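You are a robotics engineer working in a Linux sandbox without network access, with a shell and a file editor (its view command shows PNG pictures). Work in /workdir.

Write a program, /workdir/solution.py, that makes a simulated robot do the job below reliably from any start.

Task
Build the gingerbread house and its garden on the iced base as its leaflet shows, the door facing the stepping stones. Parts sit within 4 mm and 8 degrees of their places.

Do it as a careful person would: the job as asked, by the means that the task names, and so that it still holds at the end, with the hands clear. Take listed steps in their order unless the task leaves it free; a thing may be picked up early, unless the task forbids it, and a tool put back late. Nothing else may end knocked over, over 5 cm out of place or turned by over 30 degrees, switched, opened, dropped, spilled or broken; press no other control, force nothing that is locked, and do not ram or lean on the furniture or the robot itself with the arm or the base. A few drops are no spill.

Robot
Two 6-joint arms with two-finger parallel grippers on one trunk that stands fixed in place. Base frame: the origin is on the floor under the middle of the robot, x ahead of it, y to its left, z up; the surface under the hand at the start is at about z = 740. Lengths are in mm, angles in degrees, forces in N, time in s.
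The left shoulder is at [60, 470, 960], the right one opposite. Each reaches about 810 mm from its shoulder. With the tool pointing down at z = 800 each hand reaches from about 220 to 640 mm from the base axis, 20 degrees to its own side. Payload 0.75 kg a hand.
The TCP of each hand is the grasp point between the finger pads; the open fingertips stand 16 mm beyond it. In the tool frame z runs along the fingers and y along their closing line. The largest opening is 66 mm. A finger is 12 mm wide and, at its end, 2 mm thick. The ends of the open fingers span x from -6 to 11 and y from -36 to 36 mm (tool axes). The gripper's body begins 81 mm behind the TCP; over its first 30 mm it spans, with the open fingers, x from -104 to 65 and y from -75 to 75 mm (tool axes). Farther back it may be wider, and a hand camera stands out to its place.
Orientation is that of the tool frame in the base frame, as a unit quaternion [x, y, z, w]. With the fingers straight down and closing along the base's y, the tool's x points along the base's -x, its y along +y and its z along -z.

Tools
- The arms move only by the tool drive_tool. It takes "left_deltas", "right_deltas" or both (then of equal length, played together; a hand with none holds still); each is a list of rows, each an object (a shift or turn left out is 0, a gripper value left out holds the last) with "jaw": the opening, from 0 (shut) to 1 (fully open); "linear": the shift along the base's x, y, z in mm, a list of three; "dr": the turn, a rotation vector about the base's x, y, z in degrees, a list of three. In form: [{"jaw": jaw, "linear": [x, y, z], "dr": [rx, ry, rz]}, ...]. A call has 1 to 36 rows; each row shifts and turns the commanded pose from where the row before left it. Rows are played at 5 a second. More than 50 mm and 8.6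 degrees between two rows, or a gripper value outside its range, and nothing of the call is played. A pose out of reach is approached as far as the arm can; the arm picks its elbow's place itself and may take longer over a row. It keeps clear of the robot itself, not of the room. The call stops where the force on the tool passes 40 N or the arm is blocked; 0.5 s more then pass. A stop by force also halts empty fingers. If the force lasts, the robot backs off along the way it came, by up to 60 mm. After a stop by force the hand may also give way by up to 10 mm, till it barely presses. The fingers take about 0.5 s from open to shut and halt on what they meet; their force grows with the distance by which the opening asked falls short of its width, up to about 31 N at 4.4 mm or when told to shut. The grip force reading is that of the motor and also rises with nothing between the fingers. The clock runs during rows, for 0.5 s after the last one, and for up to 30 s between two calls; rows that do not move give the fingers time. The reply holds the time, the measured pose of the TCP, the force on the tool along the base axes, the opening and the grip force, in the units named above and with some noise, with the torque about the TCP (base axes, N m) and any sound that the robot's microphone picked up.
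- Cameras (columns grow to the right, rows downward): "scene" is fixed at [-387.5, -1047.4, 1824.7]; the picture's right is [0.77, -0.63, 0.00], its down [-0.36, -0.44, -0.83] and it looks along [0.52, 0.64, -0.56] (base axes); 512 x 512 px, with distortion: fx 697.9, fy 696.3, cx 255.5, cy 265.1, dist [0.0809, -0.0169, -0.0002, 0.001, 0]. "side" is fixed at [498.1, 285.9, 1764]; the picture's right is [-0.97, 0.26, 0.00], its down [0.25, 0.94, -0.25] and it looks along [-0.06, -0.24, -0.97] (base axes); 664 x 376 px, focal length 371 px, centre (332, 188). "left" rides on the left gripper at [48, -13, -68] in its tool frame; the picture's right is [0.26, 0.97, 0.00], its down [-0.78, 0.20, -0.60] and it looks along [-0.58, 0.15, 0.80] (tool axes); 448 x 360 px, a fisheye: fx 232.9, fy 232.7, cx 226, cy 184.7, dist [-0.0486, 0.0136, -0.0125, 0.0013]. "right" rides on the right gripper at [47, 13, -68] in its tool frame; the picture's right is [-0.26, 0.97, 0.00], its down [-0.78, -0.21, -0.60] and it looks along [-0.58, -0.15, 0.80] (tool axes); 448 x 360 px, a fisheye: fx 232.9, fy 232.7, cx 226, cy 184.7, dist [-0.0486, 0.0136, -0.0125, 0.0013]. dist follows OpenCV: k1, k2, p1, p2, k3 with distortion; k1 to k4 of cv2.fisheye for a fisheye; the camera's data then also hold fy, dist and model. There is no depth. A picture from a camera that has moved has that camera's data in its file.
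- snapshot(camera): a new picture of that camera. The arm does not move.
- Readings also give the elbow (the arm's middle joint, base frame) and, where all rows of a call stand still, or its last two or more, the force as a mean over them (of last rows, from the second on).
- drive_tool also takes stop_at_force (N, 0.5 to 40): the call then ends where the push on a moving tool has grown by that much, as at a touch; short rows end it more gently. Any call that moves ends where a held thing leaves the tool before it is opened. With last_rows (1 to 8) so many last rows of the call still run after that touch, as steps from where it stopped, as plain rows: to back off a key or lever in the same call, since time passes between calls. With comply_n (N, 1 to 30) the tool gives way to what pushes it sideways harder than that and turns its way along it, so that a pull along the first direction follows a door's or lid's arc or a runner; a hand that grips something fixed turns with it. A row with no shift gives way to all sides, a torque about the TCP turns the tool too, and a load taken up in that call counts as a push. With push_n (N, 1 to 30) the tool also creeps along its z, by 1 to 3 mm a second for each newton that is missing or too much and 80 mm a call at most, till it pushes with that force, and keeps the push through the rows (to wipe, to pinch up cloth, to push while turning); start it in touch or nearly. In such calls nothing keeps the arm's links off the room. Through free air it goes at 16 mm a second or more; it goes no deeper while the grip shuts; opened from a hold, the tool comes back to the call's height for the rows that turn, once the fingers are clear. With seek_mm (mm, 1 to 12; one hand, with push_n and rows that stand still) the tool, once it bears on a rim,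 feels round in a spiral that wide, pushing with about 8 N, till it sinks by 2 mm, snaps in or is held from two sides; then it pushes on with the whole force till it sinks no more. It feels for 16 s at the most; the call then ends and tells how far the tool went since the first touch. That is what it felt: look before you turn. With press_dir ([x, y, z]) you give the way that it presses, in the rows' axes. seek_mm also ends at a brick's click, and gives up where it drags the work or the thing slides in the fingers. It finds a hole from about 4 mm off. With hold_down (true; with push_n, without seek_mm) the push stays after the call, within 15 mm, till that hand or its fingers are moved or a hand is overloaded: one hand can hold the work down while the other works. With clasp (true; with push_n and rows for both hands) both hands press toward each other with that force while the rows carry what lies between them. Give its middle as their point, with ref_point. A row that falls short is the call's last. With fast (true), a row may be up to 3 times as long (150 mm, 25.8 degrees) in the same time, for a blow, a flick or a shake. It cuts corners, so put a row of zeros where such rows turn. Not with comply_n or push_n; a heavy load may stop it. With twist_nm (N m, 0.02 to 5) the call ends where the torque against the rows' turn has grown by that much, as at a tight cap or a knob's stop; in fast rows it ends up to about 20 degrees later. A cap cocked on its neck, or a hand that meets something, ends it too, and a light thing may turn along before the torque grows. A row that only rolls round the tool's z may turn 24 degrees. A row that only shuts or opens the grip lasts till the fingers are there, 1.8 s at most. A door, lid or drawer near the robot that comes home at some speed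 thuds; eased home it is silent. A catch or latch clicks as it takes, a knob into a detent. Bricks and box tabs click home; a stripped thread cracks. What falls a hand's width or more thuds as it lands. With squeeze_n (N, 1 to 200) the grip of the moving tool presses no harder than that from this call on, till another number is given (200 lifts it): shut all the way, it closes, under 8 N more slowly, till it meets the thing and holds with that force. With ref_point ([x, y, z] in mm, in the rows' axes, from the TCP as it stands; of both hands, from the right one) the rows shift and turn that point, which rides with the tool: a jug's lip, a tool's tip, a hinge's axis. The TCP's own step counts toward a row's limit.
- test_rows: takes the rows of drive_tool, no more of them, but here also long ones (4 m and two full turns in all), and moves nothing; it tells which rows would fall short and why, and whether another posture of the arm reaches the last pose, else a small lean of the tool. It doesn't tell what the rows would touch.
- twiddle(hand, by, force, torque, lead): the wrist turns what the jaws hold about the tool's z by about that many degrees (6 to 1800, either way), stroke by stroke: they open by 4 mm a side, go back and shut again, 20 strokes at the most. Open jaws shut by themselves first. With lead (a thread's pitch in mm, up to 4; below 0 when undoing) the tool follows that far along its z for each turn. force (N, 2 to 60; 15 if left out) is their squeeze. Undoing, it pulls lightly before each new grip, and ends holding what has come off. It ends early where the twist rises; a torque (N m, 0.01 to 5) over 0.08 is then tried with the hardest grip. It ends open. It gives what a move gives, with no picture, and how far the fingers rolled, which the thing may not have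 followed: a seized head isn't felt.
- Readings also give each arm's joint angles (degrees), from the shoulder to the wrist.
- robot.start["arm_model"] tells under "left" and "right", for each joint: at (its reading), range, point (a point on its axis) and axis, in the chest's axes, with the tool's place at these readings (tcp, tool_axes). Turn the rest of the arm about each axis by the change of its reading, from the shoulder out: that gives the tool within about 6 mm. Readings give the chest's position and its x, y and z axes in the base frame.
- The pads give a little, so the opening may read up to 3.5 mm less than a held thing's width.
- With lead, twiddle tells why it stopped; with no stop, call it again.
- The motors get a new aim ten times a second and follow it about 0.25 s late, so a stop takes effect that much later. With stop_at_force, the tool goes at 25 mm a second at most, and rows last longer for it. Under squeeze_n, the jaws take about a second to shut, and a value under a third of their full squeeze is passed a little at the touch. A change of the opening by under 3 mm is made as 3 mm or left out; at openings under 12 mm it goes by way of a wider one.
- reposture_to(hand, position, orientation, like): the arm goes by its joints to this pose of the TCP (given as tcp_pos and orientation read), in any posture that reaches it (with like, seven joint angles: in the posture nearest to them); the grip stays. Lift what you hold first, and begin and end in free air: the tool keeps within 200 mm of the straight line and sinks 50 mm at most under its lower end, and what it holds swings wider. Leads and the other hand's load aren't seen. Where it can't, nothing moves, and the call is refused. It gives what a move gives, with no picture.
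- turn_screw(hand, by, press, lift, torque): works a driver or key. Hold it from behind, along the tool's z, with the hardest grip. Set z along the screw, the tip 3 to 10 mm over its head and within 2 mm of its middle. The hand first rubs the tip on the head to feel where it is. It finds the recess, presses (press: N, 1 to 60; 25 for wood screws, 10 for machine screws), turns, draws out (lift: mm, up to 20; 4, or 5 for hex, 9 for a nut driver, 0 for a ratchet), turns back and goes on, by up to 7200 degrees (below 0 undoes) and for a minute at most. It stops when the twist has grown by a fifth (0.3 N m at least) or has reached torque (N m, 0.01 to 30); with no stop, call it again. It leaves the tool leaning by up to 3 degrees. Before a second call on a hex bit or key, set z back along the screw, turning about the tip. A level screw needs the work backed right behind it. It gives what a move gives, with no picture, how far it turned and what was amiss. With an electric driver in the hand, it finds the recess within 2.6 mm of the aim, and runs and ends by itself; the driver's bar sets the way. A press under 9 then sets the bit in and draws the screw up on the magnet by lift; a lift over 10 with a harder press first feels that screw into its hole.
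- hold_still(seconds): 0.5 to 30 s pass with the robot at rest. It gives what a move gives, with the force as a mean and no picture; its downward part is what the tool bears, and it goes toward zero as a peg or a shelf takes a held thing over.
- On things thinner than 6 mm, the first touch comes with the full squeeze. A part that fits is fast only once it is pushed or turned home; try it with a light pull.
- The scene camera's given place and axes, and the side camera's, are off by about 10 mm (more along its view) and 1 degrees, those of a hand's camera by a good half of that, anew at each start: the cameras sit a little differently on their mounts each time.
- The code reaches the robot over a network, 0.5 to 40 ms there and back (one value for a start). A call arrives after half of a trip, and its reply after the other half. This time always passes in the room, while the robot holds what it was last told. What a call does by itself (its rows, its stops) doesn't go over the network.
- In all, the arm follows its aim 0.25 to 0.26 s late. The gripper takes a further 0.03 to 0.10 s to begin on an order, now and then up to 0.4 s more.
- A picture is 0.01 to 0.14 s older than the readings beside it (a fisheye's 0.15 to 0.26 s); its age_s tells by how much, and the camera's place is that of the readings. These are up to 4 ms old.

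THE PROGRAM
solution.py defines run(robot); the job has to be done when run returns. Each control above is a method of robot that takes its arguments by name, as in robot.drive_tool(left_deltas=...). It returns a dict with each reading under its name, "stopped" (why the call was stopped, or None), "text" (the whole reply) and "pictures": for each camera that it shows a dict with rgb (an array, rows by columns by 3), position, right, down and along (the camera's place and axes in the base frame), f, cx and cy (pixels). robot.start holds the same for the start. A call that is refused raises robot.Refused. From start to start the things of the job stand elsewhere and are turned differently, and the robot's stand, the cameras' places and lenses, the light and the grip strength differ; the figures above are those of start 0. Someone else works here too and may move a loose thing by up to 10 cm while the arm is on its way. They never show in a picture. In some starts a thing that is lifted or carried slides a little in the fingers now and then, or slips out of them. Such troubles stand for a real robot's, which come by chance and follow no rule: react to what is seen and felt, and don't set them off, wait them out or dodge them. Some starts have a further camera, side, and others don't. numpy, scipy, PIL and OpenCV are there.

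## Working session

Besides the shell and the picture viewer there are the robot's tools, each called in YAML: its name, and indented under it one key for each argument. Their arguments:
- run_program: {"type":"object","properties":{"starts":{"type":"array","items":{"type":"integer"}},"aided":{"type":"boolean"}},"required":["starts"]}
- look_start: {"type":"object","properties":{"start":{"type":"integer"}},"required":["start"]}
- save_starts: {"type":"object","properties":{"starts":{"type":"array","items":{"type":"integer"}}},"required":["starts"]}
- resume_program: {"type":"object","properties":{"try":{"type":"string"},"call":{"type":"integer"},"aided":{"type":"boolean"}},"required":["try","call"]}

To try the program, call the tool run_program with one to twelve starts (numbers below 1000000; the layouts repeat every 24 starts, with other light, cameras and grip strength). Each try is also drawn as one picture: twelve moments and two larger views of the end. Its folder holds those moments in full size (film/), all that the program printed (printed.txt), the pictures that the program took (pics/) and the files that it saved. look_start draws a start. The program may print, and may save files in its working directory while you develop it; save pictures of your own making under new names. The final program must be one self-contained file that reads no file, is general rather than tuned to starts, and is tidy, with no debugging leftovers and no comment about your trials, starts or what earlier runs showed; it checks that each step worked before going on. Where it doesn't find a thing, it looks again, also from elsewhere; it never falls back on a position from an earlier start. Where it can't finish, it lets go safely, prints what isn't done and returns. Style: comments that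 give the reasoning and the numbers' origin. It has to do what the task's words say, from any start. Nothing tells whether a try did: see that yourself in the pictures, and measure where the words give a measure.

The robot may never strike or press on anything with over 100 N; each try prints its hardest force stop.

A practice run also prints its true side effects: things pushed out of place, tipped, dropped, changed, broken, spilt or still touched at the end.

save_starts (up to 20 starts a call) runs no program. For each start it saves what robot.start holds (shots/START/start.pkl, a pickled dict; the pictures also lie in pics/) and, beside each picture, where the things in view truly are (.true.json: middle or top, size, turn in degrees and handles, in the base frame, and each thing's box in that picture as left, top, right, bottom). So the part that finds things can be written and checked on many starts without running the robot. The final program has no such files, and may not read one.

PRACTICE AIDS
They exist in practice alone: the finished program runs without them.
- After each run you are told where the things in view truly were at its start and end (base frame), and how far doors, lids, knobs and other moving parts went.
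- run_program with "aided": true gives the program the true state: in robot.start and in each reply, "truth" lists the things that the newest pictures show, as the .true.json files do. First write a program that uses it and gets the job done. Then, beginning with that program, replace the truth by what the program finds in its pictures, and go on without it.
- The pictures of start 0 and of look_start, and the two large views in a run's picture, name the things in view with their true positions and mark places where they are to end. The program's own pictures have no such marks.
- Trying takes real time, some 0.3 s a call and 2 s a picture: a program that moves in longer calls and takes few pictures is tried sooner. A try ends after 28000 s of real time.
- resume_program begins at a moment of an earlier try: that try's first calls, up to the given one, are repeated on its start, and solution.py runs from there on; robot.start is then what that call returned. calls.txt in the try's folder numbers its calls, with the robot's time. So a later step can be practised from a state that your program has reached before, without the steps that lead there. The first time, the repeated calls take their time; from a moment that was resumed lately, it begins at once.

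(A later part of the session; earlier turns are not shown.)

```bash
cd /workdir; sed -n 85,146p src/d_edges.py; sed -n 1,32p src/e_vision.py; cat src/f_arm.py
```

```text
    return np.vstack([samples(points + relief * side, side, out, PAINTED) for side in (Y, -Y)])


def dot_edges(height=62.0, radius=5.5, relief=3.7):
    """The round sweet on a gable, whose colour tells the two gables apart."""
    out = apply(turn(2, span(0, 345, 15)), X)[:, :2]
    return on_both_faces(radius * out + [0, height], out, relief)


def icing_edges(lines, half=1.0, relief=3.5, step=7.0):
    """Lines of icing, 2 mm wide, on a plate; each stands for its mirror image too."""
    points, out = map(np.vstack, zip(*(along(np.array(line, float), step) for line in lines)))
    points, out = (np.vstack([a, (a * [-1, 1])[points[:, 0] > 0]]) for a in (points, out))
    return np.vstack([on_both_faces(points + half * side * out, side * out, relief)
                      for side in (1, -1)])


def window(x, z, half):
    """The bars of a window, each in two halves; those left of the part's middle are left out."""
    rows = [[(x + k * half, z + j * half) for k in (-1, 0, 1) if x + k * half >= 0]
            for j in (-1, 0, 1)]
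    return rows + list(zip(*rows))


def leaflet_edges():
    """The card's foot and the lower half of its two sides."""
    face, slant = unit(np.array([-270.0, 0, 125])), unit(np.array([125.0, 0, 270]))
    sides = [samples(span(5, 150, 10)[:, None] * slant - 125 * X + 210 * out, face, out, PAINTED)
             for out in (Y, -Y)]
    return np.vstack([samples(span(-200, 200, 20)[:, None] * Y - 125 * X + Z, face, -slant, PAINTED),
                      *sides])


RACK_TOP, RACK_SLOTS = 16.0, span(-123, 123, 41)
EDGES = {kind: {colour: solid_edges(SOLIDS[kind][0], step, 0.6)} for kind, colour, step in (
    ('wall', 'ginger', 5), ('window gable', 'ginger', 5),
    ('footed tree', 'green', 3.5), ('pointed tree', 'green', 3.5), ('fence', 'cocoa', 3.5),
    ('stem', 'cream', 2.5), ('cap', 'red', 2.5))}
EAVES = [(35, 53.9), (0, 82.9)]
EDGES['door gable'] = {
    'ginger': np.array([edge for edge in EDGES['window gable']['ginger'] if norm(edge[:3]) > 14]),
    'red': dot_edges(),
    'sugar': icing_edges([EAVES, [(16, 3), (16, 28), (13.6, 37.4), (7.8, 43.5), (0, 46)]])}
EDGES['window gable'].update(green=dot_edges(), sugar=icing_edges([EAVES] + window(0, 28, 12)))
EDGES['wall']['sugar'] = icing_edges(window(16, 35, 9))
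EDGES['fence']['sugar'] = icing_edges([[(0, 15.8), (22, 15.8)]], 1.1, 3.1, 4.0)
EDGES['leaflet'] = {'sugar': leaflet_edges()}
EDGES['lollipop'] = lollipop_edges()
EDGES['roof'] = roof_edges()
EDGES['candy stick'] = {'red': np.vstack([   # bands of 10 mm, red and white by turns
    solid_edges(Solid([(4.5, z - 5), (4.5, z + 5)])) for z in span(-50, 50, 20)])}
EDGES['base'] = {'white': np.vstack([top_edges(SOLIDS['base'][1], 12)]
                                    + [slot_edges(*slot, BASE_TOP) for slot in SLOTS]
                                    + [hole_edges(*hole, BASE_TOP) for hole in HOLES + STONES])}
EDGES['rack'] = {'wood': np.vstack([top_edges(SOLIDS['rack'][0], 14)] + [
    slot_edges(x, 0, 8.2, 186, RACK_TOP) for x in RACK_SLOTS])}
# The block is nearly of the table's colour; its holes and the sweets on it make it stand out.
EDGES['block'] = {
    'wood': np.vstack([solid_edges(SOLIDS['block'][0], 9)] + [
        hole_edges(-18, y, radius, 20) for y, radius in ((69, 2.8), (23, 2.8), (-23, 4.4))]),
    'red': np.vstack([placed(shift(27.5, 0, 24.5) @ turn(0, 90), EDGES['candy stick']['red']),
                      placed(shift(-18, -68, 20), EDGES['cap']['red'])])}


# ---------------------------------------------------------------------------------------------
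# Pictures
# ---------------------------------------------------------------------------------------------

# A colour is a list of limits (a, b, l, c): each asks that a ln(R/G) + b ln(G/B) + l ln(G/level)
# + c be positive, and is met in full at 0.5. `level` is the green of the table in that picture.
COLOURS = {
    'white': [(0, -1.3, 1.3, 0.2)],
    'sugar': [(-3, -3, 1, 1.0)],
    'wood': [(-3, -3, 0.6, 1.7), (0, 6, 0, -0.6), (5, 0, 0, 0.3), (0, 0, 1.5, 1.5)],
    'ginger': [(9, -5, 0, -1.1), (7, 0, 0, -1.8), (-2, 2, 0, 1.0)],
    'green': [(-4, 1, 0, -0.7)],
    'cocoa': [(7, -4.5, -1, -0.75), (0, 0, -2, -0.3), (6, 0, 0, -0.5)],
    'orange': [(4, 2.5, 1.2, -2.9), (-2, 3, 0, 0.3)],
    'red': [(3, -3, 0, -0.75)],
    'cream': [(-5, -2, 0.3, 1.25), (0, 10, 0, -0.35), (8, 0, 0, 0.8), (0, 0, 2, 1.6)],
}
FICKLE = 'cream'   # it takes on the tint of what is near: grey by the fingers, tan by the table


class View:
    """One picture of a hand camera, with the camera's pose (x right, y down, z along)."""
    FIELD = 57.0   # degrees off the axis at which the fisheye's round picture ends

    def __init__(self, picture, pose, hands):
        self.rgb, self.pose, self.hands = np.float32(picture['rgb']), pose, hands
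        self.focal = np.array([picture['f'], picture['fy']])
        self.middle = np.array([picture['cx'], picture['cy']])
        self.lens = [*picture['dist'][3::-1], 1.0]
        self.balance = np.ones(3, np.float32)


# ---------------------------------------------------------------------------------------------
# One arm
# ---------------------------------------------------------------------------------------------

# Plates need a firm hold, or they turn between the pads. Sweets crack under the full squeeze, and
# soft ones keep a dent from 7 N on, which a light squeeze passes a little at the touch.
SQUEEZE = {**dict.fromkeys(PLATES, 25.0),
           'roof': 7.0, 'candy stick': 7.0, 'lollipop': 6.0, 'stem': 4.0, 'cap': 4.0}


class Arm(Chain):
    """Drives the true tool pose: the joint readings plus `zero`, which calibration finds."""
    # Measured against the readings: a joint sticks till its order leads it by so many degrees.
    STICK = np.array([0.15, 0.9, 0.35, 0.15, 0.19, 0.14])

    def __init__(self, robot, name):
        super().__init__(name)
        self.robot, self.name = robot, name
        self.zero, self.trim, self.stick = np.zeros(6), np.zeros(6), self.STICK
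        self.load, self.hold = None, None   # the thing in the hand, and its pose in the tool frame
        self.grasp, self.width = None, 0.0   # the tool's pose on it as meant, and its width there
        self.claim = None   # postures that the other arm has to keep out of
        self.read(robot.start)
        picture = robot.start['pictures'][name]
        camera = shift(*picture['position'])
        camera[:3, :3] = Rotation.from_matrix(
            np.transpose([picture[axis] for axis in ('right', 'down', 'along')])).as_matrix()
        self.mount = self.given_mount = inverse(self.pose) @ camera
        self.home = shift(300, -300 * self.sign, 1000) @ aim(35 * self.sign)
        self.order = self.pose   # the pose that the robot is commanded to

    def read(self, reply):
        """The joint angles come rounded to 0.1 degrees; the tool's reading sharpens them."""
        q = np.delete(reply[f'{self.name}_joint angles'], 2)
        tool = shift(*reply[f'{self.name}_tcp_pos'])
        tool[:3, :3] = Rotation.from_quat(reply[f'{self.name}_orientation']).as_matrix()
        self.reading = q + np.linalg.lstsq(
            np.vstack([np.eye(6), self.jacobian(q)]),
            np.r_[np.zeros(6), difference(self.forward(q), tool)], rcond=None)[0]
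        self.gap = reply[f'{self.name}_finger_gap']
        if self.load:
            self.load.pose = self.pose @ self.hold

    @property
    def q(self):
        return self.reading + self.zero

    @property
    def pose(self):
        return self.forward(self.q)

    def balls(self, q=None, gap=None, loaded=True):
        """The hand, the forearm and the load as balls in the room, for one or many postures."""
        frames = self.links(self.q if q is None else q)
        hand = hand_balls(self.gap if gap is None else gap)
        if self.load and loaded:
            hand = np.vstack([hand, carried(self.hold, PART_BALLS[self.load.kind])])
        return np.concatenate([carried(frames[-1], hand), carried(frames[2], FOREARM_BALLS)], -2)

    def reserved(self):
        """The balls where the arm is, and where it has said that it is about to go."""
        postures = self.q if self.claim is None else np.vstack([self.q, self.claim])
        return self.balls(postures).reshape(-1, 4)

    def holds(self, width):
        """Whether the fingers stand on something that wide. The pads give by some millimetres."""
        return 0.6 * width - 2 < self.gap < width + 2.5

    def check_load(self):
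        if self.load and not self.holds(self.width):
            self.load.lost, self.load = True, None
            raise Trouble(f'the {self.name} hand has lost its load')

    def anchor(self):
        """Command the arm, in absolute terms, to where it stands.

        Rows are relative, and the robot drops without a word what it cannot do of them: near a
        limit, near itself, after a stop. All later rows would then be off by as much.
        """
        q = np.clip(self.solve(self.pose), JOINT_LOW, JOINT_HIGH)
        order = self.order_for(q)
        with contextlib.suppress(self.robot.Refused):   # the other hand may be too near
            self.read(self.robot.reposture_to(
                hand=self.name, position=order[:3, 3].tolist(),
                orientation=Rotation.from_matrix(order[:3, :3]).as_quat().tolist(),
                like=np.insert(q - self.zero, 2, 0).tolist()))
            self.order = order

    def play(self, orders, gap=None, lag=35.0, **options):
        """Send poses (as the robot reads them) as rows. The tool may trail them by `lag`."""
        rows, poses = [], [self.order]
        for order in orders:
            step = difference(poses[-1], order)
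            count = int(max(norm(step[:3]) / 49, norm(step[3:]) / 8.5)) + 1
            row = {'linear': (step[:3] / count).tolist(), 'dr': (step[3:] / count).tolist()}
            rows += [row if gap is None else {**row, 'jaw': min(gap / OPEN, 1.0)}] * count
            poses += [moved(order, -step * k / count) for k in reversed(range(count))]
        for first in range(0, len(rows), 36):
            reply = self.robot.drive_tool(**{f'{self.name}_deltas': rows[first:first + 36]},
                                          **options)
            self.read(reply)
            self.order = poses[min(first + 36, len(rows))]
            behind = apart(self.order, self.forward(self.reading)) > lag
            if reply['stopped'] or behind:
                self.order = self.forward(self.reading)
                self.anchor()
            self.check_load()
            if reply['stopped'] or behind:
                raise Trouble(f'the {self.name} arm did not get there: {reply["stopped"] or "it lags"}')

    def order_for(self, q, lead=0.0):
        """The order that holds the joints at q, where shoulder and elbow sag under the arm."""
        frames = self.links(q)
        levers = [norm(frames[-1][..., :2, 3] + 3 * frames[4][..., :2, 3]
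                       - 4 * frames[k][..., :2, 3]) / 4 for k in (1, 2)]
        sag = np.multiply.outer(levers[0], [0, -0.002, 0, 0, 0, 0])
        sag += np.multiply.outer(levers[1], [0, 0, -0.0014, 0, 0, 0])
        return self.forward(q - self.zero + sag + self.trim + lead)

    def follow(self, path, gap=None, free=True):
        """Go through joint postures, one a row, leading each joint by its friction.

        In free air, what a joint misses by tells its sag and its friction at this place.
        """
        ways = np.transpose([courses(steps) for steps in np.diff([self.q, *path], axis=0).T])
        orders = list(self.order_for(path, self.stick * ways))
        # The last row takes the lead off again, or the joints would creep on.
        self.play(orders + [orders[-1], self.order_for(path[-1])], gap)
        if free and apart(self.forward(path[-1]), self.pose) < 9:   # else something held it back
            miss = 0.25 * np.clip(path[-1] - self.q, -0.6, 0.6)
            self.trim += miss
            self.stick = np.clip(self.stick + miss * ways[-1], 0.5 * self.STICK, 2 * self.STICK)

    def straight(self, pose, pace):
        """Postures along the straight line to a pose, `pace` mm a row and slower at its end."""
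        step = difference(self.pose, pose)
        rows = max(norm(step[:3]) / pace, norm(step[3:]) / min(pace, 7.0))
        return self.solve(np.array([moved(self.pose, step * share) for share in eased(rows)]))

    def glide(self, pose, pace=10.0, free=True):
        self.follow(self.straight(pose, pace), free=free)

    def settle(self, pose, within):
        """Try again, a few times at most. Each try scatters by 0.7 mm sideways and 1 mm in height."""
        for _ in range(3):
            if norm(difference(self.pose, pose) * [1, 1, 0.6, 1, 1, 1]) > within:
                self.follow(self.solve(pose)[None])

    def grip(self, gap, squeeze=18.0):
        self.play([self.order], gap, squeeze_n=squeeze)


def courses(steps):
    """For each of a joint's steps: the way it is going, or 0 where it hardly goes anywhere."""
    runs = np.r_[0, np.cumsum(np.diff(np.sign(steps)) != 0)]
    return np.clip(np.bincount(runs, steps)[runs] / 0.05, -1, 1)


def eased(rows):
    """Shares of a way that takes `rows` rows at full speed, with a soft start and a softer end."""
    speeds = np.r_[0.4, 0.75, np.ones(int(max(np.ceil(rows - 2.4), 0))), 0.7, 0.4, 0.15]
    speeds = speeds if rows > 1.2 else np.array([0.5, 0.5, 0.2])
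    return np.cumsum(speeds) / speeds.sum()
```

```bash
cd /workdir; cat src/g_bench.py src/i_survey.py
```

```text
# ---------------------------------------------------------------------------------------------
# The bench: what stands where, and how the arms get about without touching it
# ---------------------------------------------------------------------------------------------

def ball_gaps(a, b):
    """The least gap between each cloud of balls in a and the one cloud b."""
    squares = (a[..., None, :3] ** 2).sum(-1) + (b[:, :3] ** 2).sum(-1) - 2 * a[..., :3] @ b[:, :3].T
    return (np.sqrt(np.maximum(squares, 0)) - a[..., 3:] - b[:, 3]).min((-1, -2))


def gap_to(balls, things):
    """The least gap between each cloud of balls and these things, as far as it is under 30 mm."""
    points, gaps = balls[..., :3], np.full(balls.shape[:-2], 30.0)
    low, high = points.reshape(-1, 3).min(0) - 70, points.reshape(-1, 3).max(0) + 70
    for thing in things:
        if norm(thing.centre - np.clip(thing.centre, low, high)) < norm(thing.size):
            gaps = np.minimum(gaps, (thing.distance(points) - balls[..., 3]).min(-1))
    return gaps


def from_side(way, weight=0.06):
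    """A wish for Bench.post: to be seen from that direction."""
    return lambda ways, _: weight * angle_between(ways, way)


def across(pose, rise=0.7, weight=0.12):
    """A wish for Bench.post: to see a plate, or what a hand holds, from either of its faces."""
    sides = unit(np.outer([1, -1], pose[:3, 1]) + rise * Z)
    return lambda ways, _: weight * angle_between(ways[:, None], sides).min(1)


class Bench:
    ROOMY = 22.0   # the gap kept on free moves: the arm strays up to 10 mm from its path
    ALOOF = 34.0   # the gap kept from the other arm: nearer, the robot cuts moves short

    def __init__(self, robot):
        self.robot = robot
        self.arms = [Arm(robot, name) for name in ('left', 'right')]
        self.things = []
        self.base = self.rack = None
        # Till the table is surveyed: keep over the tallest part, and short of a leaning leaflet.
        self.floor, self.far_end = TABLE + 115, 650.0
        self.left_end, self.right_end = np.inf, -np.inf   # of the room for the kit
        self.setbacks, self.random = 0, np.random.default_rng(0)
        self.balance = {arm: np.ones(3, np.float32) for arm in self.arms}

    def other(self, arm):
        return self.arms[arm is self.arms[0]]

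    def whim(self, shape=None):
        """A chance cost that grows with each setback, so that a failed plan is not made again."""
        return 1.5 * self.setbacks * self.random.random(shape)

    def standing(self, *but):
        """The things that are in no hand."""
        loads = [arm.load for arm in self.arms]
        return [thing for thing in self.things if thing not in but and thing not in loads]

    def clearance(self, balls, things):
        """The least gap between each cloud of balls and the room with these things in it."""
        x, y, z = np.moveaxis(balls[..., :3], -1, 0)
        gaps = np.minimum(z - self.floor, np.maximum(x - 170, z - 835))   # the robot's platform
        gaps = np.minimum(gaps, np.hypot(x - 20, y) - 60)                 # its post
        shoulders = np.stack([x - 60, np.abs(y) - 470, np.maximum(z - 980, 0)], -1)
        gaps = np.minimum(gaps, norm(shoulders) - 100)                    # and its shoulders
        gaps = np.minimum(gaps, 0.9 * (self.far_end - x) + 0.42 * (z - TABLE))
        # To the left of the rack stands someone else's work, up to 80 mm high.
        beside = np.maximum(self.left_end - y, 310 - x)
        gaps = np.minimum(gaps, np.maximum(beside, z - TABLE - 80))
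        return np.minimum((gaps - balls[..., 3]).min(-1), gap_to(balls, things))

    def room_for(self, arm, q, gap=None, mind_other=True):
        """The gap that an arm would have in each posture, from the room and the other arm."""
        balls = arm.balls(q, gap)
        gaps = self.clearance(balls, self.standing())
        if not mind_other:
            return gaps
        return np.minimum(gaps, ball_gaps(balls, self.other(arm).reserved()) * self.ROOMY / self.ALOOF)

    def detours(self, arm, goal, tight):
        """Lists of postures through which a way may lead, the plainest first.

        A tight end is best left, or come to, from above or along the fingers.
        """
        def off(pose, up, back):
            return [arm.solve(arm.lifted(pose @ shift(z=-back), up))] if up or back else []

        def length(ends):
            return sum(sum(end) or 300 * (gap < self.ROOMY - 3) for end, gap in zip(ends, tight))

        ends = [(0, 0), (50, 0), (0, 50), (110, 0), (50, 70)]
        for first, last in sorted(itertools.product(ends, ends), key=length):
            yield off(arm.pose, *first) + off(goal, *last)
        random = np.random.default_rng(0)
        for spread in np.linspace(0, 1, 24):
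            first, last = (off(pose, random.uniform(10, 90), random.uniform(0, 70))[0]
                           for pose in (arm.pose, goal))
            middle = (first + last) / 2 + random.normal(size=6) * 25 * spread
            middle[:3] += (arm.solve(arm.home) - middle)[:3] * random.uniform(0.3, 1)
            yield [first, np.clip(middle, JOINT_LOW, JOINT_HIGH), last]

    def way(self, arm, goal, gap, roomy):
        """Joint postures, one a row, that lead to the goal pose clear of everything, or None.

        Near its ends, where it is slow, a way may be as tight as those ends are.
        """
        start, end = arm.q, arm.solve(goal)
        width = max(arm.gap, gap or 0)
        tight = self.room_for(arm, np.array([start, end]), width) - 2.5
        for corners in self.detours(arm, goal, tight) if self.room_for(arm, end, gap) > 0 else []:
            corners = np.array([start, *corners, end])
            fine = np.vstack([np.linspace(a, b, int(np.abs(b - a).max() / 2) + 2)[:-1]
                              for a, b in zip(corners[:-1], corners[1:])] + [end])
            poses = arm.forward(fine)
            shifts = norm(np.diff(poses[:, :3, 3], axis=0))
            turns = np.degrees(norm(np.diff(poses[:, :3, :3], axis=0).reshape(-1, 9)) / np.sqrt(2))
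            gone = np.r_[0, np.cumsum(np.maximum(shifts, 2 * turns))]
            leeway = 0.25 * np.maximum(np.array([gone, gone[-1] - gone]) - 45, 0)
            needed = np.minimum(roomy, (tight[:, None] + leeway).min(0))
            if all((self.room_for(arm, fine[k::5], width) >= needed[k::5]).all()
                   for k in (0, 2, 4) if k < len(fine)):
                pace = np.interp(needed[1:], (6, self.ROOMY), (0.3, 1))
                rows = np.max([shifts / 44, turns / 7.6, np.abs(np.diff(fine, axis=0)).max(1) / 10],
                              axis=0)
                rows = np.r_[0, np.cumsum(rows / pace + 1e-6)]
                at = eased(rows[-1]) * rows[-1]
                return np.transpose([np.interp(at, rows, joint) for joint in fine.T])
        return None

    def travel(self, arm, goal, gap=None, shoo=True, must=True):
        """A free move. The other arm goes home first if it is in the way and may be shooed."""
        other = self.other(arm)
        crowded = shoo and ball_gaps(arm.balls(arm.solve(goal), gap), other.balls()) < self.ALOOF
        path = None if crowded else self.way(arm, goal, gap, self.ROOMY)
        if path is None and shoo:
            with contextlib.suppress(Trouble):
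                self.send_home(other)
            path = self.way(arm, goal, gap, self.ROOMY)
        if path is None and must:
            path = self.way(arm, goal, gap, self.ROOMY / 2)
        if path is None and must and goal is not arm.home:
            self.send_home(arm)
            path = self.way(arm, goal, gap, self.ROOMY / 2)
        if path is not None:
            arm.trim *= 0.6   # what was learnt at one spot holds only in part at the next
            arm.anchor()
            arm.follow(path, gap)
        elif must:
            raise Trouble(f'no free way for the {arm.name} arm')
        return path is not None

    def send_home(self, arm):
        if norm(difference(arm.pose, arm.home)) > 25:
            self.travel(arm, arm.home, shoo=False)

    def snap(self, arm):
        """A picture from where the arm stands. The still row first brings fresh readings."""
        arm.play([arm.order])
        picture = self.robot.snapshot(camera=arm.name)['pictures'][arm.name]
        hands = np.vstack([arm.balls(loaded=False)[:2 * len(FINGER)],
                           self.other(arm).balls(loaded=False)])
        view = View(picture, arm.pose @ arm.mount, hands)
        view.balance = self.balance[arm]
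        return view

    def look(self, *args, **options):
        return self.snap(self.post(*args, **options))

    def post(self, spots, arms=None, distances=(170, 220, 280), wish=from_side(Z), but=(), shoo=True):
        """Send an empty hand to the best place from which its camera sees these points.

        `wish` adds a cost, in seconds of travel, for each way to the eye and its posture.
        """
        spots = np.reshape(spots, (-1, 3))
        distance, slope, bearing, roll = grid(distances, (5, 20, 35, 50, 65, 80), span(0, 330, 30),
                                              span(0, 330, 30))
        # The fingers fill the picture's lower half, so the middle goes 16 degrees above its axis.
        cameras = (shift(*spots.mean(0)) @ turn(2, bearing) @ turn(1, slope) @ shift(z=distance)
                   @ turn(0, 180) @ turn(2, roll) @ turn(0, -16))
        offers = []
        for arm in arms or [arm for arm in self.arms if not arm.load]:
            poses = cameras @ inverse(arm.mount)
            index = np.flatnonzero(arm.slack(poses) > 5)
            q = arm.solve(poses[index])
            costs = np.abs(q - arm.q).max(1) / 45 + (distance[index] - distances[0]) / 25
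            costs += wish(unit(cameras[index, :3, 3] - spots.mean(0)), q) + self.whim(len(q))
            offers += [(cost, i, self.arms.index(arm), poses[i], False)
                       for cost, i in zip(costs, index)]
        # Each offer is weighed roughly, then with what hides the points, then tried.
        heapq.heapify(offers)
        things, sight, tries = [t for t in self.things if t not in but], {}, 0
        while offers and tries < 10:
            cost, i, side, pose, weighed = heapq.heappop(offers)
            arm = self.arms[side]
            q, blockers = arm.solve(pose), self.other(arm).balls(loaded=False)
            if not weighed:
                if (side, i // 12) not in sight:
                    sight[side, i // 12] = in_sight(cameras[i, :3, 3], spots, blockers, things).mean()
                if sight[side, i // 12] > 0.15 and self.room_for(arm, q, OPEN, not shoo) > self.ROOMY:
                    crowded = ball_gaps(arm.balls(q, OPEN), blockers) < self.ALOOF
                    cost += 8 * (1 - sight[side, i // 12]) + 3 * crowded
                    heapq.heappush(offers, (cost, i, side, pose, True))
                continue
            with contextlib.suppress(Trouble):
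                if self.travel(arm, pose, OPEN, shoo, must=tries > 3):
                    return arm
            tries += 1
        raise Trouble('no place to look from')


# ---------------------------------------------------------------------------------------------
# Finding things
# ---------------------------------------------------------------------------------------------

def upright(kind, pose):
    """Whether this is a plate that stands in a slot."""
    return kind in PLATES and pose[2, 2] > 0.8


def misfit(thing, pose):
    """How far a part is from a pose: mm at its middle, and degrees. A round part may spin."""
    angle = norm(difference(thing.pose, pose)[3:])
    if SOLIDS[thing.kind][0].thick is None:
        angle = angle_between(thing.pose[:3, 2], pose[:3, 2])
    return norm(thing.centre - apply(pose, thing.middle)), angle


class Surveyor(Bench):
    """The bench, with the means to find out what stands where."""
    # Points to look at so that the pictures cover all of the table that the arms can reach.
    LOOKOUTS = [(500, -40), (290, -40), (660, -130), (660, -360), (470, -230), (480, -420),
                (280, -330), (280, 180), (430, 290), (610, 270)]

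    def __init__(self, robot):
        super().__init__(robot)
        self.calibration = Calibration(self.arms)
        self.missing = []   # the parts whose place is not known
        self.overviews = 0

    def base_in(self, view):
        """The base's pose in one view, free in all six ways: the camera's own errors go in too."""
        others = self.standing(self.base) + [arm.load for arm in self.arms if arm.load]
        if self.base:
            fit = Fit('base', self.base.pose, [view], [4, 4, 3, 1, 1, 1.5], others)
            if fit.match > 0.75 and fit.count > 60:
                return fit
        fits = [Fit('base', pose, [view], [8, 8, 12, 4, 4, 2])
                for pose in sweep('base', flat(0, 0, 0), [view])]
        fits = [fit for fit in fits if fit.match > 0.7 and fit.count > 90]
        return max(fits, key=lambda fit: fit.match * fit.count, default=None)

    def calibrate(self, rounds):
        """Look at the base from postures as unlike each other as may be."""
        for arm in self.arms:
            seen, lookouts = [], itertools.cycle([(520, -30), (480, 90), (520, -130), (360, 0)])

            def unlike(ways, q):
                apart = [norm((q - earlier) * [1.5, 1.5, 1, 1, 1, 0.5]) for earlier in seen]
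                steep = angle_between(ways, Z)
                return np.maximum(steep - 35, 0) / 4 - (np.min(apart, 0) / 12 if seen else 0)

            fit = self.base
            for _ in range(rounds + 5):
                spot = np.r_[self.base.centre[:2] if fit else next(lookouts), TABLE + BASE_TOP + 1]
                view = self.look(spot, [arm], (215, 260, 340) if fit else (300, 380), unlike)
                fit = self.base_in(view)
                if fit:
                    seen.append(arm.q)
                    self.place_base(self.calibration.add(arm, view, fit))
                    self.weigh_colours(arm, view, fit)
                if len(seen) == rounds:
                    break
            else:
                raise Trouble('the iced base was not found')

    def weigh_colours(self, arm, view, fit):
        """The icing is white: it tells the camera's colour cast."""
        x, y = grid(span(-120, 120, 12), span(-84, 84, 12))
        points = apply(fit.pose, np.c_[x, y, 0 * x + BASE_TOP])
        pixels = view.project(points[view.shows(points, self.standing(self.base))])
        rgb = sample(view.rgb, pixels[None])[0]
        rgb = rgb[(rgb.max(1) < 250) & (rgb[:, 2] > np.median(rgb[:, 2]) - 15)]
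        if len(rgb) > 20:
            self.balance[arm] = (self.balance[arm] + np.median(rgb[:, 1:2] / rgb, axis=0)) / 2

    def place_base(self, pose):
        if not self.base:
            self.base = Thing('base', pose)
            self.things.append(self.base)
        for thing in self.things:
            if thing.seat is not None:
                thing.pose = pose @ thing.seat
        self.base.pose = pose

    def fit(self, kind, guess, views, but=(), loose=1.0):
        """Fit a thing that rests on something: it slides and turns more than it tips or rises."""
        pivot, spread = shift(*Thing(kind, guess).centre), [3, 3, 1, 1.5, 1.5, 3]
        if upright(kind, guess):
            pivot, spread = guess, [3, 1, 0.7, 3, 1, 1.5]
        elif kind == 'lollipop':
            pivot, spread = shift(*guess[:3, 3]), [3, 3, 2, 6, 6, 6]
        elif kind not in RESTS:
            spread = [3, 3, 0.2, 0.03, 0.03, 2]
        others = [thing for thing in self.things if thing not in but]
        return Fit(kind, guess, views, loose * np.array(spread), others, pivot)

    def survey(self):
        """Find the kit's holders and all its parts."""
        self.things, self.missing = [self.base], [kind for kind, _ in PARTS]
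        views = self.overview()
        guesses = flat(*grid(span(730, 930, 4), span(-150, 250, 4)), 0)   # it faces the robot
        self.things.append(self.best_fit(
            'leaflet', guesses[[agreements('leaflet', guesses, views, 3).argmax()]], views).thing)
        self.find_rack(views)
        self.far_end, self.left_end = np.inf, self.rack.centre[1] + 125
        guesses = sweep('block', flat(0, 0, 0), views, self.things, 3, self.resting_on(False, 30))
        self.things.append(self.best_fit('block', guesses, views).thing)
        self.right_end = self.things[-1].centre[1] - 115   # the table ends soon after the block
        self.find_missing(views)
        self.floor = TABLE

    def overview(self):
        """Pictures of the whole table, each time from other places."""
        offset = 45 * bool(self.overviews) * turn(2, 137.5 * self.overviews)[:3, 0]
        views, self.overviews = [], self.overviews + 1
        for spot in self.LOOKOUTS:
            with contextlib.suppress(Trouble):
                views.append(self.look([*spot, TABLE + 20] + offset, distances=(260, 300, 340)))
        return views

    def best_fit(self, kind, guesses, views, but=(), least=0.25):
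        fits = [self.fit(kind, guess, views, but) for guess in guesses]
        if not fits or max(fit.match for fit in fits) < least:
            raise Trouble(f'the {kind} was not found')
        return max(fits, key=lambda fit: fit.match)

    def find_rack(self, views):
        """Find the rack and its plates.

        Adds slanting views to the list: from above, a plate in the rack is a mere line.
        """
        rough = self.best_fit('rack', sweep('rack', flat(0, 0, 0), views, self.things, 1), views,
                              least=0).pose
        rough = rough @ turn(2, 180 * (rough[0, 0] < 0))
        views += [self.look(apply(rough, [x, 0, 50]), distances=(200, 240, 280),
                            wish=from_side(Z - lean * rough[:3, 0], 0.4))
                  for x, lean in ((-110, 1.1), (-60, 0.6), (20, 0.6), (100, 0.6))]
        # One slot looks like the next, so only the rack's ends tell where its middle is, and it
        # takes the plates to tell which parts of it are in sight.
        guesses, known = rough @ shift(span(-82, 82, 41)), len(self.things)
        self.rack = self.best_fit('rack', guesses, views[-4:]).thing
        self.things.append(self.rack)
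        self.find_racked(views)
        slots = np.array([thing.pose[:3, 3] for thing in self.things[known + 1:]]).reshape(-1, 3)
        holding = (np.abs(apply(inverse(guesses), slots)[..., 0]) < 135).all(1)
        self.rack.pose = self.best_fit('rack', guesses[holding], views[-4:], [self.rack]).pose
        self.find_racked(views)

    def find_missing(self, views):
        self.find_racked(views)
        for x, lean in ((100, -0.5), (-100, -0.8), (0, 0.5), (100, 0.5)):   # plates hide each other
            if set(self.missing) & set(PLATES):
                with contextlib.suppress(Trouble):
                    way = np.sign(self.rack.pose[0, 0]) * self.rack.pose[:3, 0]
                    spots = self.rack.centre + x * way + np.outer((-30, 0, 30), Y) + 55 * Z
                    views = views + [self.look(spots, wish=from_side(Z + lean * way, 0.3))]
                    self.find_racked(views[-1:])
        for kind in sorted(self.missing, key=lambda kind: kind == 'stem'):   # the faintest is last
            with contextlib.suppress(Trouble):
                self.things.append(Thing(kind, self.search(kind, views)))
                self.missing.remove(kind)

    def resting_on(self, holder, margin=4.0):
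        """Tells where something can lie: on the bare table, or else on a holder's bare top."""
        things = self.standing()

        def allowed(ground):
            low, high = (ground * [1, 1, 0] + (TABLE + height) * Z for height in (3, 24))
            if holder:
                taken = [t.distance(high, margin) < margin for t in things if t.kind in RESTS]
                return ~np.any(taken, axis=0) & np.any(
                    [t.distance(low, 0.1) <= 0 for t in things if t.kind in HOLDERS], axis=0)
            return np.all([t.distance(low, margin) >= margin for t in things]
                          + [ground[..., 1] < self.left_end], axis=0)
        return allowed

    def find_racked(self, views):
        """Look for the missing plates in the rack's slots, in the views that face each slot best."""
        fits = []
        for slot in RACK_SLOTS:
            line = apply(self.rack.pose, np.c_[[slot] * 9, span(-88, 88, 22), [45] * 9])

            def worth(view):
                ways = view.eye - line
                facing = np.minimum(np.abs(unit(ways) @ self.rack.pose[:3, 0]), 0.55)
                return view.shows(line, self.things) @ (facing / norm(ways) ** 2)

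            best = sorted(views, key=worth)[-4:]
            for kind in sorted(set(self.missing) & set(PLATES)):
                room = 96 - SOLIDS[kind][0].size[0]
                places, leans = grid(span(-room, room, 2), (-9, 0, 9))
                poses = self.rack.pose @ flat(slot, places, 90, 5) @ turn(0, leans)
                scores = agreements(kind, poses, best, 2)
                while scores.max() > 2.4 * len(best):
                    peak = scores.argmax()
                    scores[np.abs(places - places[peak]) < (100 - room) * 0.6] = 0
                    fits.append(self.fit(kind, poses[peak], best))
        # A third of the samples find some edge by chance; what counts is how many more do.
        for fit in sorted(fits, key=lambda fit: (0.35 - fit.match) * fit.count):
            if (fit.thing.kind in self.missing and self.plausible(fit.thing)
                    and fit.match > (0.35 if len(views) > 1 else 0.55) and fit.count > 25):
                self.missing.remove(fit.thing.kind)
                self.things.append(fit.thing)

    def lying(self, kind, views):
        """Batches of poses at which a part may lie, the likeliest ways of lying first."""
        for holder in (True, False) if kind in ('cap', 'candy stick') else (False, True):
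            level, allowed = TABLE + 19 * holder, self.resting_on(holder)
            for rest in RESTS[kind][::-1 if kind == 'stem' else 1]:
                yield sweep(kind, raised(rest, level), views, self.things, 4, allowed)
            if kind == 'lollipop':   # over an edge or leaning in the block's hole: go by its ball
                for height, lean in [(BALL_RADIUS, 75)] + [(30, 25)] * holder:
                    for ball in sweep(kind, shift(z=level + height), views, self.things, 1,
                                      allowed):
                        yield ball @ turn(2, span(0, 340, 20)) @ turn(0, lean)
        yield [self.base.pose @ seat for each, seat in PARTS if each == kind]
        yield sweep(kind, raised(RESTS[kind][0], TABLE + 19), views, self.things, 4)

    def search(self, kind, views):
        """The pose of a part of this kind that is not among the known things."""
        def nearest(spot):
            return [view for view in sorted(views, key=lambda view: norm(view.eye - spot))
                    if view.shows(spot[None])[0]][:3]

        batches = ([self.fit(kind, guess, nearest(Thing(kind, guess).centre)) for guess in batch]
                   for batch in self.lying(kind, views))
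        for fits in batches:
            fits = [fit for fit in fits if fit.match > 0.3 and self.plausible(fit.thing)]
            for fit in sorted(fits, key=lambda fit: -fit.match)[:2]:
                fit = self.confirm(fit)
                if fit:
                    return fit.pose
        raise Trouble(f'a {kind} was not found')

    def plausible(self, part):
        """Whether a part can be there: it rests on something, and passes through nothing."""
        core = apply(part.pose, PART_BALLS[part.kind][:, :3])
        skin = apply(part.pose, np.vstack(list(EDGES[part.kind].values()))[:, :3])
        rests = np.min([skin[:, 2] - TABLE] + [thing.distance(skin) for thing in self.things]) < 6
        return rests and all(thing.distance(part.centre[None])[0] > 0 if thing.kind in HOLDERS
                             else (thing.distance(core) < 2).mean() < 0.2 for thing in self.things)

    def refit(self, kind, guess, views, but=(), looseness=(1, 3, 6)):
        """Fit a part that may have shifted or tipped: ever more loosely till it matches well.

        A plate slides along its slot, and leans in it by up to 12 degrees, or by twice that if it
        was knocked. A loose fit may slide along the line of sight, so it has to match clearly better.
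        """
        best, steps = (-1, None), [shift()]
        if upright(kind, guess):
            steps += [*turn(0, [-8, 8, -18, 18]), *shift([-10, 10, -20, 20])]
        for loose in looseness:
            for step in steps if loose == looseness[0] else steps[:1]:
                fit = self.fit(kind, guess @ step, views, but, loose)
                if loose > 1:
                    fit = self.fit(kind, fit.pose, views, but, 1.5)
                score = fit.match * (fit.count > 12) - 0.025 * (loose - 1)
                score -= norm(difference(shift(), step)) / 400
                best = max(best, (score, fit), key=lambda pair: pair[0])
                if score > 0.72:
                    break
            if best[0] > (0.45 if len(steps) > 1 else 0.7):
                break
        return best[1]

    def examine(self, thing, enough):
        """Fit a part in a close look. One picture hardly tells distance, so a part that is not
        quite as thought gets a second, from aside. A standing stem is a mere disc from above.
        """
        def first(ways, _):
            return 0.1 * np.abs(angle_between(ways, Z) - 28 * (thing.kind == 'stem'))

        def aside(ways, q):
            apart = angle_between(ways, views[0].eye - thing.centre)
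            return 0.15 * np.abs(apart - 45) + first(ways, q) / 3

        spots, views = apply(thing.pose, PART_BALLS[thing.kind][:, :3]), []
        for wish in (across(thing.pose, 1.0) if upright(thing.kind, thing.pose) else first, aside):
            views.append(self.look(spots, wish=wish, but=[thing]))
            fit = self.refit(thing.kind, thing.pose, views, [thing])
            if fit.match > enough and misfit(thing, fit.pose)[0] < 3.5:
                break
        return fit

    def confirm(self, fit):
        """Bear a fit out by close looks."""
        try:
            fit = self.examine(fit.thing, 0.8)
        except Trouble:
            return None
        sure = fit.match > (0.64 if FICKLE in EDGES[fit.thing.kind] else 0.5) and fit.count > 20
        if fit.thing.kind == 'cap':   # only the dark hole in its underside tells which way up it is
            view, ring = fit.views[0], apply(turn(2, span(0, 315, 45)), 8 * X)
            red = sample(view.rgb, view.project(fit.thing.centre + 7 * Z + [0 * ring, ring]))[..., 0]
            sure &= (red[0, 0] < 0.6 * np.median(red[1])) == (fit.pose[2, 2] < 0)
        return fit if sure and self.plausible(fit.thing) else None
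```

```bash
cd /workdir; cat tmp/dbg.py tmp/e16.py tmp/s1.py tmp/nt.sh tmp/data.py tmp/zm.py tmp/ov.py tmp/tt.py
```

```text
# ---- development only ----
import pickle, time, traceback, os
np.set_printoptions(precision=2,suppress=True,linewidth=170)
NOTE=open('note.txt','w'); T0=time.time(); VIEWS=[]; MOVES=[]; NOW={'t':0,'calls':0,'wait':0}
def say(*a): print('[%4.0f %4.0f %3d]'%(time.time()-T0,NOW['t'],len(VIEWS)),*a,file=NOTE,flush=True)
class Spy:
    def __init__(s,r): s.r=r; s.start=r.start; s.Refused=r.Refused
    def __getattr__(s,n):
        def f(**kw):
            t=time.time()
            try: r=getattr(s.r,n)(**kw)
            except s.Refused as e: say('REFUSED',n,str(e)[:110]); raise
            NOW['wait']+=time.time()-t; NOW['calls']+=1; NOW['t']=r.get('t',NOW['t']); NOW['last']=r
            if r.get('stopped'): say('STOP',r['stopped'])
            return r
        return f
def wrap_method(cls,name):
    def deco(g):
        f=getattr(cls,name); setattr(cls,name,lambda s,*a,**k:g(f,s,*a,**k))
    return deco
@wrap_method(Bench,'snap')
def _(f,s,arm):
    v=f(s,arm); v.index=len(VIEWS); r=NOW['last']; p=r['pictures'][arm.name]
    VIEWS.append(dict(pic={**p,'rgb':cv2.imencode('.png',p['rgb'])[1]},pose=v.pose,hands=v.hands,balance=v.balance,arm=arm.name,reading=arm.reading,zero=arm.zero,mount=arm.mount,truth=r.get('truth'),
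        things=[(t.kind,t.pose.copy(),t.seat is not None,any(a.load is t for a in s.arms)) for t in s.things],call=NOW['calls'],t=NOW['t']))
    return v
@wrap_method(Arm,'follow')
def _(f,s,path,*a,**k):
    q0=s.q; f(s,path,*a,**k); MOVES.append((s.name,q0,path[-1],s.q,s.trim.copy(),np.diff(np.vstack([q0,path]),axis=0)[-1],len(path)))
def finish():
    pickle.dump(dict(views=VIEWS,moves=MOVES),open('log.pkl','wb')); say('end; waited %.0f cpu %.0f calls %d'%(NOW['wait'],time.process_time(),NOW['calls']))
def trace(cls,name,show=lambda s,a,r:''):
    @wrap_method(cls,name)
    def _(f,s,*a,**k):
        try: r=f(s,*a,**k)
        except Trouble as e:
            if not hasattr(e,'told'): e.told=1; say(name,'TROUBLE',e,[(x.name,x.lineno) for x in traceback.extract_tb(e.__traceback__) if x.name not in('_','<lambda>')])
            raise
        t=show(s,a,r)
        if t is not None: say(name,t)
        return r
def tinfo(t): return '%s %s'%(t.kind,t.centre.round())
trace(Handler,'pick',lambda s,a,r:'%s %s %s tilt %.0f gap %.1f slack %.0f'%(r,tinfo(a[0]),a[1].name,angle_between(a[1].pose[:3,2],-Z),a[1].gap,a[1].slack(a[1].pose)))
trace(Handler,'hand_over',lambda s,a,r:'%s'%s.other(a[0]).pose[:3,3].round()); trace(Handler,'put_down',lambda s,a,r:a[1][:3,3].round()); trace(Handler,'drag',lambda s,a,r:'%s %s'%(tinfo(a[0]),a[1]))
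trace(Builder,'find_holder',lambda s,a,r:'%s %.0f'%(tinfo(a[0]),yaw_of(a[0].pose)))
LASTFIT=[]
@wrap_method(Fit,'__init__')
def _(f,s,*a,**k): f(s,*a,**k); LASTFIT.append(s); del LASTFIT[:-12]
def finfo(f): return 'm%.2f n%d %s'%(f.match,f.count,f.step.round(1))
@wrap_method(Handler,'gauge')
def _(f,s,arm,views):
    LASTFIT.clear(); r=f(s,arm,views); b=max(LASTFIT,key=lambda x:x.match-.03*LASTFIT.index(x))
    say('  gauge v%d'%len(views),'try%d'%LASTFIT.index(b),finfo(b),('AT %s'%difference(np.eye(4),inverse(s.base.pose@LOW[0])@arm.load.pose).round(1)) if LOW else ''); return r
trace(Handler,'sight_base',lambda s,a,r:None if min(f.match for f in LASTFIT[-1-len(a[0]):])>.7 and max(norm(f.step[:3]) for f in LASTFIT[-1-len(a[0]):])<2 else ' | '.join('m%.2f n%d %s'%(f.match,f.count,f.step[:3].round(1)) for f in LASTFIT[-1-len(a[0]):]))
trace(Builder,'inspect',lambda s,a,r:tinfo(a[0])+finfo(LASTFIT[-1]))
trace(Builder,'verify',lambda s,a,r:('SEATED ' if a[0].seat is not None else 'UNSEATED ')+tinfo(a[0])+finfo(LASTFIT[-1]))
trace(Builder,'review',lambda s,a,r:'done')
def after(b): pass
trace(Builder,'follow',lambda s,a,r:tinfo(a[0])+finfo(LASTFIT[-1]))
trace(Builder,'take_stock',lambda s,a,r:'missing %s'%s.missing)
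trace(Builder,'prepare',lambda s,a,r:'missing %s %s'%(s.missing,[tinfo(t) for t in s.things if t.kind not in PLATES]))
trace(Builder,'step',lambda s,a,r:None)
@wrap_method(Handler,'close_on')
def _(f,s,arm,thing,grasp,width):
    say('  pregrasp',finfo(LASTFIT[-1]))
    try: f(s,arm,thing,grasp,width)
    finally: say('  closed %.1f/%.0f force %.1f'%(arm.gap,width,NOW['last'][arm.name+'_grip_force']),difference(np.eye(4),inverse(thing.pose@grasp)@arm.pose).round(1))
LOW=[]
@wrap_method(Handler,'lower')
def _(f,s,arm,seat,*a):
    LOW.append(seat); say('lower',arm.load.kind,arm.name,'tilt %.0f slack %.0f'%(angle_between(arm.pose[:3,2],-Z),arm.slack(arm.pose))); B[:]=[s]
    try: return f(s,arm,seat,*a)
    finally: LOW.clear()
B=[]
@wrap_method(Arm,'glide')
def _(f,s,goal,*a,**k):
    f(s,goal,*a,**k)
    if LOW:
        P=inverse(B[0].base.pose@LOW[0]); say('    aim',(P@goal@s.hold)[:3,3].round(1),'err',difference(P@goal@s.hold,P@s.load.pose).round(1))
@wrap_method(Surveyor,'confirm')
def _(f,s,fit):
    r=f(s,fit); say('confirm',fit.thing.kind,fit.thing.centre.round(),round(fit.match,2),bool(r),finfo(LASTFIT[-1]),len(LASTFIT[-1].views)); return r
SKIP=[]; LIMIT=[1e9]; MAXSET=[99]
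@wrap_method(Planner,'todo')
def _(f,s): return [p for p in f(s) if p[0] not in SKIP]
@wrap_method(Builder,'step')
def _(f,s):
    if NOW['t']>LIMIT[0] or s.setbacks>MAXSET[0]: raise TimeoutError('time')
    pickle.dump(dict(views=VIEWS,moves=MOVES),open('log.pkl','wb'))
    try: return f(s)
    except Trouble: raise
    except Exception: say(traceback.format_exc()); raise
def layout(robot):
    b=[t for t in robot.start['truth'] if 'base' in t['name']][0]['centre']
    return min(BASES,key=lambda k:norm(np.array(BASES[k])-b[:2]))
HOUSE=['wall','window gable','door gable','roof','candy stick']; GARDEN=[k for k in RESTS if k not in HOUSE]
def run(robot):
    setup(robot); b=Builder(Spy(robot))
    try: b.work(); b.wind_up(); after(b); say('TODO',[k for k,_ in b.todo()])
    except Exception: say(traceback.format_exc()); b.snap(b.arms[0])
    finish()
BASES={0: (505, 56), 1: (556, 67), 2: (472, 41), 3: (449, 77), 4: (506, 42), 5: (544, 73), 6: (509, 30), 7: (552, -20), 8: (552, -70), 9: (447, -7), 10: (509, -70), 11: (556, -12), 12: (566, 28), 13: (527, -49), 14: (538, 37), 15: (531, -86), 16: (632, -109), 17: (537, 42), 18: (535, -165), 19: (536, -48), 20: (538, -41), 21: (538, 41), 22: (539, 89), 23: (563, -21)}
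def setup(robot):
    LIMIT[0]=3200; MAXSET[0]=2
#!/bin/bash
# nt.sh RUN_startK from to : condensed note
grep -v '\]     aim' /workdir/runs/$1/note.txt | awk -v a=${2:-0} -v b=${3:-9999} '{l=$0; sub(/^\[ */,"",l); split(l,f,/[ \]]+/); if(f[3]>=a&&f[3]<=b) print}' | sed -E 's/^\[ *[0-9]+ +([0-9]+) +([0-9]+)\]/\1 v\2/; s/ +/ /g; s/\[ /[/g; s/ \]/]/g; s/\.( |\])/\1/g' | cut -c1-${W:-170}
from vt1 import *
def load(path):
    L=pickle.load(open(path if path.endswith('.pkl') else f'/workdir/runs/{path}/log.pkl','rb')); out=[]
    for d in L['views']:
        p={**d['pic'],'rgb':cv2.imdecode(d['pic']['rgb'],1)}
        v=View(p,d['pose'],d['hands']); v.balance=d['balance']; v.d=d; out.append(v)
    return out,L
def label(im,t):
    im=np.ascontiguousarray(im); cv2.putText(im,str(t),(4,14),0,.5,(0,255,255),1,cv2.LINE_AA); return im
def bgr(v): return np.uint8(v.rgb[...,::-1])
NAMES={'iced base':'base','side wall':'wall','footed tree half':'footed tree','pointed tree half':'pointed tree','door gable':'door gable','window gable':'window gable','chocolate fence':'fence','lollipop':'lollipop','roof panel':'roof'}
def true_things(tr,G=np.eye(4)):
    out=[]
    for t in tr:
        k=NAMES[t['name']]; th=Thing(k,np.eye(4)); th.raw=t
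        th.pose=G@flat(*t['centre'][:2],t['yaw'],t['centre'][2])@shift(*-th.middle); out.append(th)
    return out
def start_truth(k):
    import glob
    best={}
    for f in glob.glob(f'/workdir/shots/{k%24}/pics/*.true.json'):
        T=json.load(open(f))['things']
        if len(T)>len(best): best=T
    return best
def scene(run,k):
    V,L=load(f'{run}_start{k}'); tr=start_truth(k); mine=[t for t in V[-1].d['things'] if t[0]=='base'][0][1]
    G=mine@inverse(true_things(tr)[0].pose); return V,true_things(tr,G),G
def recal(V):
    "early views get the final calibration"
    for v in V:
        last=[w for w in V if w.d['arm']==v.d['arm']][-1].d
        v.pose=Chain(v.d['arm']).forward(v.d['reading']+last['zero'])@last['mount']; v.balance=last['balance']
def mosaic(views,level=TABLE,cell=1.6,others=(),f=lambda v:v.rgb[...,::-1]):
    xs,ys=span(150,860,cell),span(-600,560,cell)
    ground=np.stack(np.broadcast_arrays(xs[::-1,None],ys[::-1],level),-1); tot=1e-9; acc=0
    for v in views:
        c=ground[::4,::4]; w=((v.eye[2]-level)*250/norm(c-v.eye)**2)**4*v.shows(c.reshape(-1,3),others).reshape(c.shape[:2])
        w,px=(cv2.warpAffine(np.float32(a),np.eye(2,3)*4,ground.shape[1::-1],borderMode=cv2.BORDER_REPLICATE) for a in (w,v.project(c)))
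        w=w**2; tot=tot+w[...,None]; acc=acc+w[...,None]*sample(np.ascontiguousarray(f(v)),px)
    return np.uint8(acc/tot)
STEM={k:(860-2*(y-356*(k//3)),560-2*(x-581*(k%3))) for k,(x,y) in enumerate([(441,189),(883,237),(1419,286),(406,459),(1010,438),(1560,603),(285,986),(1045,823),(1614,964),(452,1331),(1016,1172),(1578,1318)])}
def zoom(v,im,P,r=20,k=4):
    p=v.project(np.array([P],float))[0]; return cv2.resize(cv2.getRectSubPix(im,(2*r,2*r),(float(p[0]),float(p[1]))),None,fx=k,fy=k,interpolation=cv2.INTER_NEAREST)
"zm.py RUN zoom radius x,y,z(base frame)|held|kind views.. : raw and overlaid close-ups"
from sv import *
V,L=load(sys.argv[1]); k=float(sys.argv[2]); r=int(sys.argv[3]); what=sys.argv[4]; top=[];bot=[]
for i in map(int,sys.argv[5:]):
    v=V[i]; T=[(Thing(a,p),h) for a,p,_,h in v.d['things']]
    if what=='held': P=([t.centre for t,h in T if h] or [apply(v.pose@inverse(v.d['mount']),[0,0,45])])[0]
    elif ',' in what: P=apply([t.pose for t,h in T if t.kind=='base'][0],[float(a) for a in what.split(',')])
    else: P=min([t.centre for t,h in T if t.kind.replace(' ','_')==what],key=lambda c:angle_between(c-v.eye,v.pose[:3,2]))
    im=cv2.resize(bgr(v),None,fx=k,fy=k,interpolation=cv2.INTER_CUBIC)
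    top.append(label(crop(v,im,P,k,r),'%d %s'%(i,v.d['arm']))); bot.append(crop(v,overlay(v,k),P,k,r))
n=max(1,1400//(2*r)); ims=[]
for j in range(0,len(top),n):
    a,b=top[j:j+n],bot[j:j+n]; pad=[top[0]*0]*(min(n,len(top))-len(a)); ims+=a+pad+b+pad
sheet(ims,min(n,len(top)))
"ov.py RUN:view,view RUN:view.. : overlays of whole views"
from sv import *
ims=[]
for a in sys.argv[1:]:
    r,ids=a.split(':'); V,L=load(r)
    for i in map(int,ids.split(',')): ims.append(label(overlay(V[i],1.5 if sum(x.count(',')+1 for x in sys.argv[1:])<=4 else 1),'%s %d %s'%(r,i,V[i].d['arm'])))
sheet(ims,2 if len(ims)<=4 else 3)
"tt.py RUN word [from to]: changes in the truth"
from data import *
import sys
L=pickle.load(open(f'/workdir/runs/{sys.argv[1]}/log.pkl','rb')); last={}
a,b=(map(int,sys.argv[3:5]) if len(sys.argv)>3 else (0,9999))
for i,v in enumerate(L['views']):
    if not a<=i<=b: continue
    now=[(tuple(int(c) for c in t['centre']),int(t['yaw']),t['name'][:7]) for t in v['truth'] or [] if sys.argv[2] in t['name']]
    new=[n for n in now if n not in last]
    for n in now: last[n]=1
    if new: print(i,'t%.0f'%v['t'],v['arm'][0],new)
```

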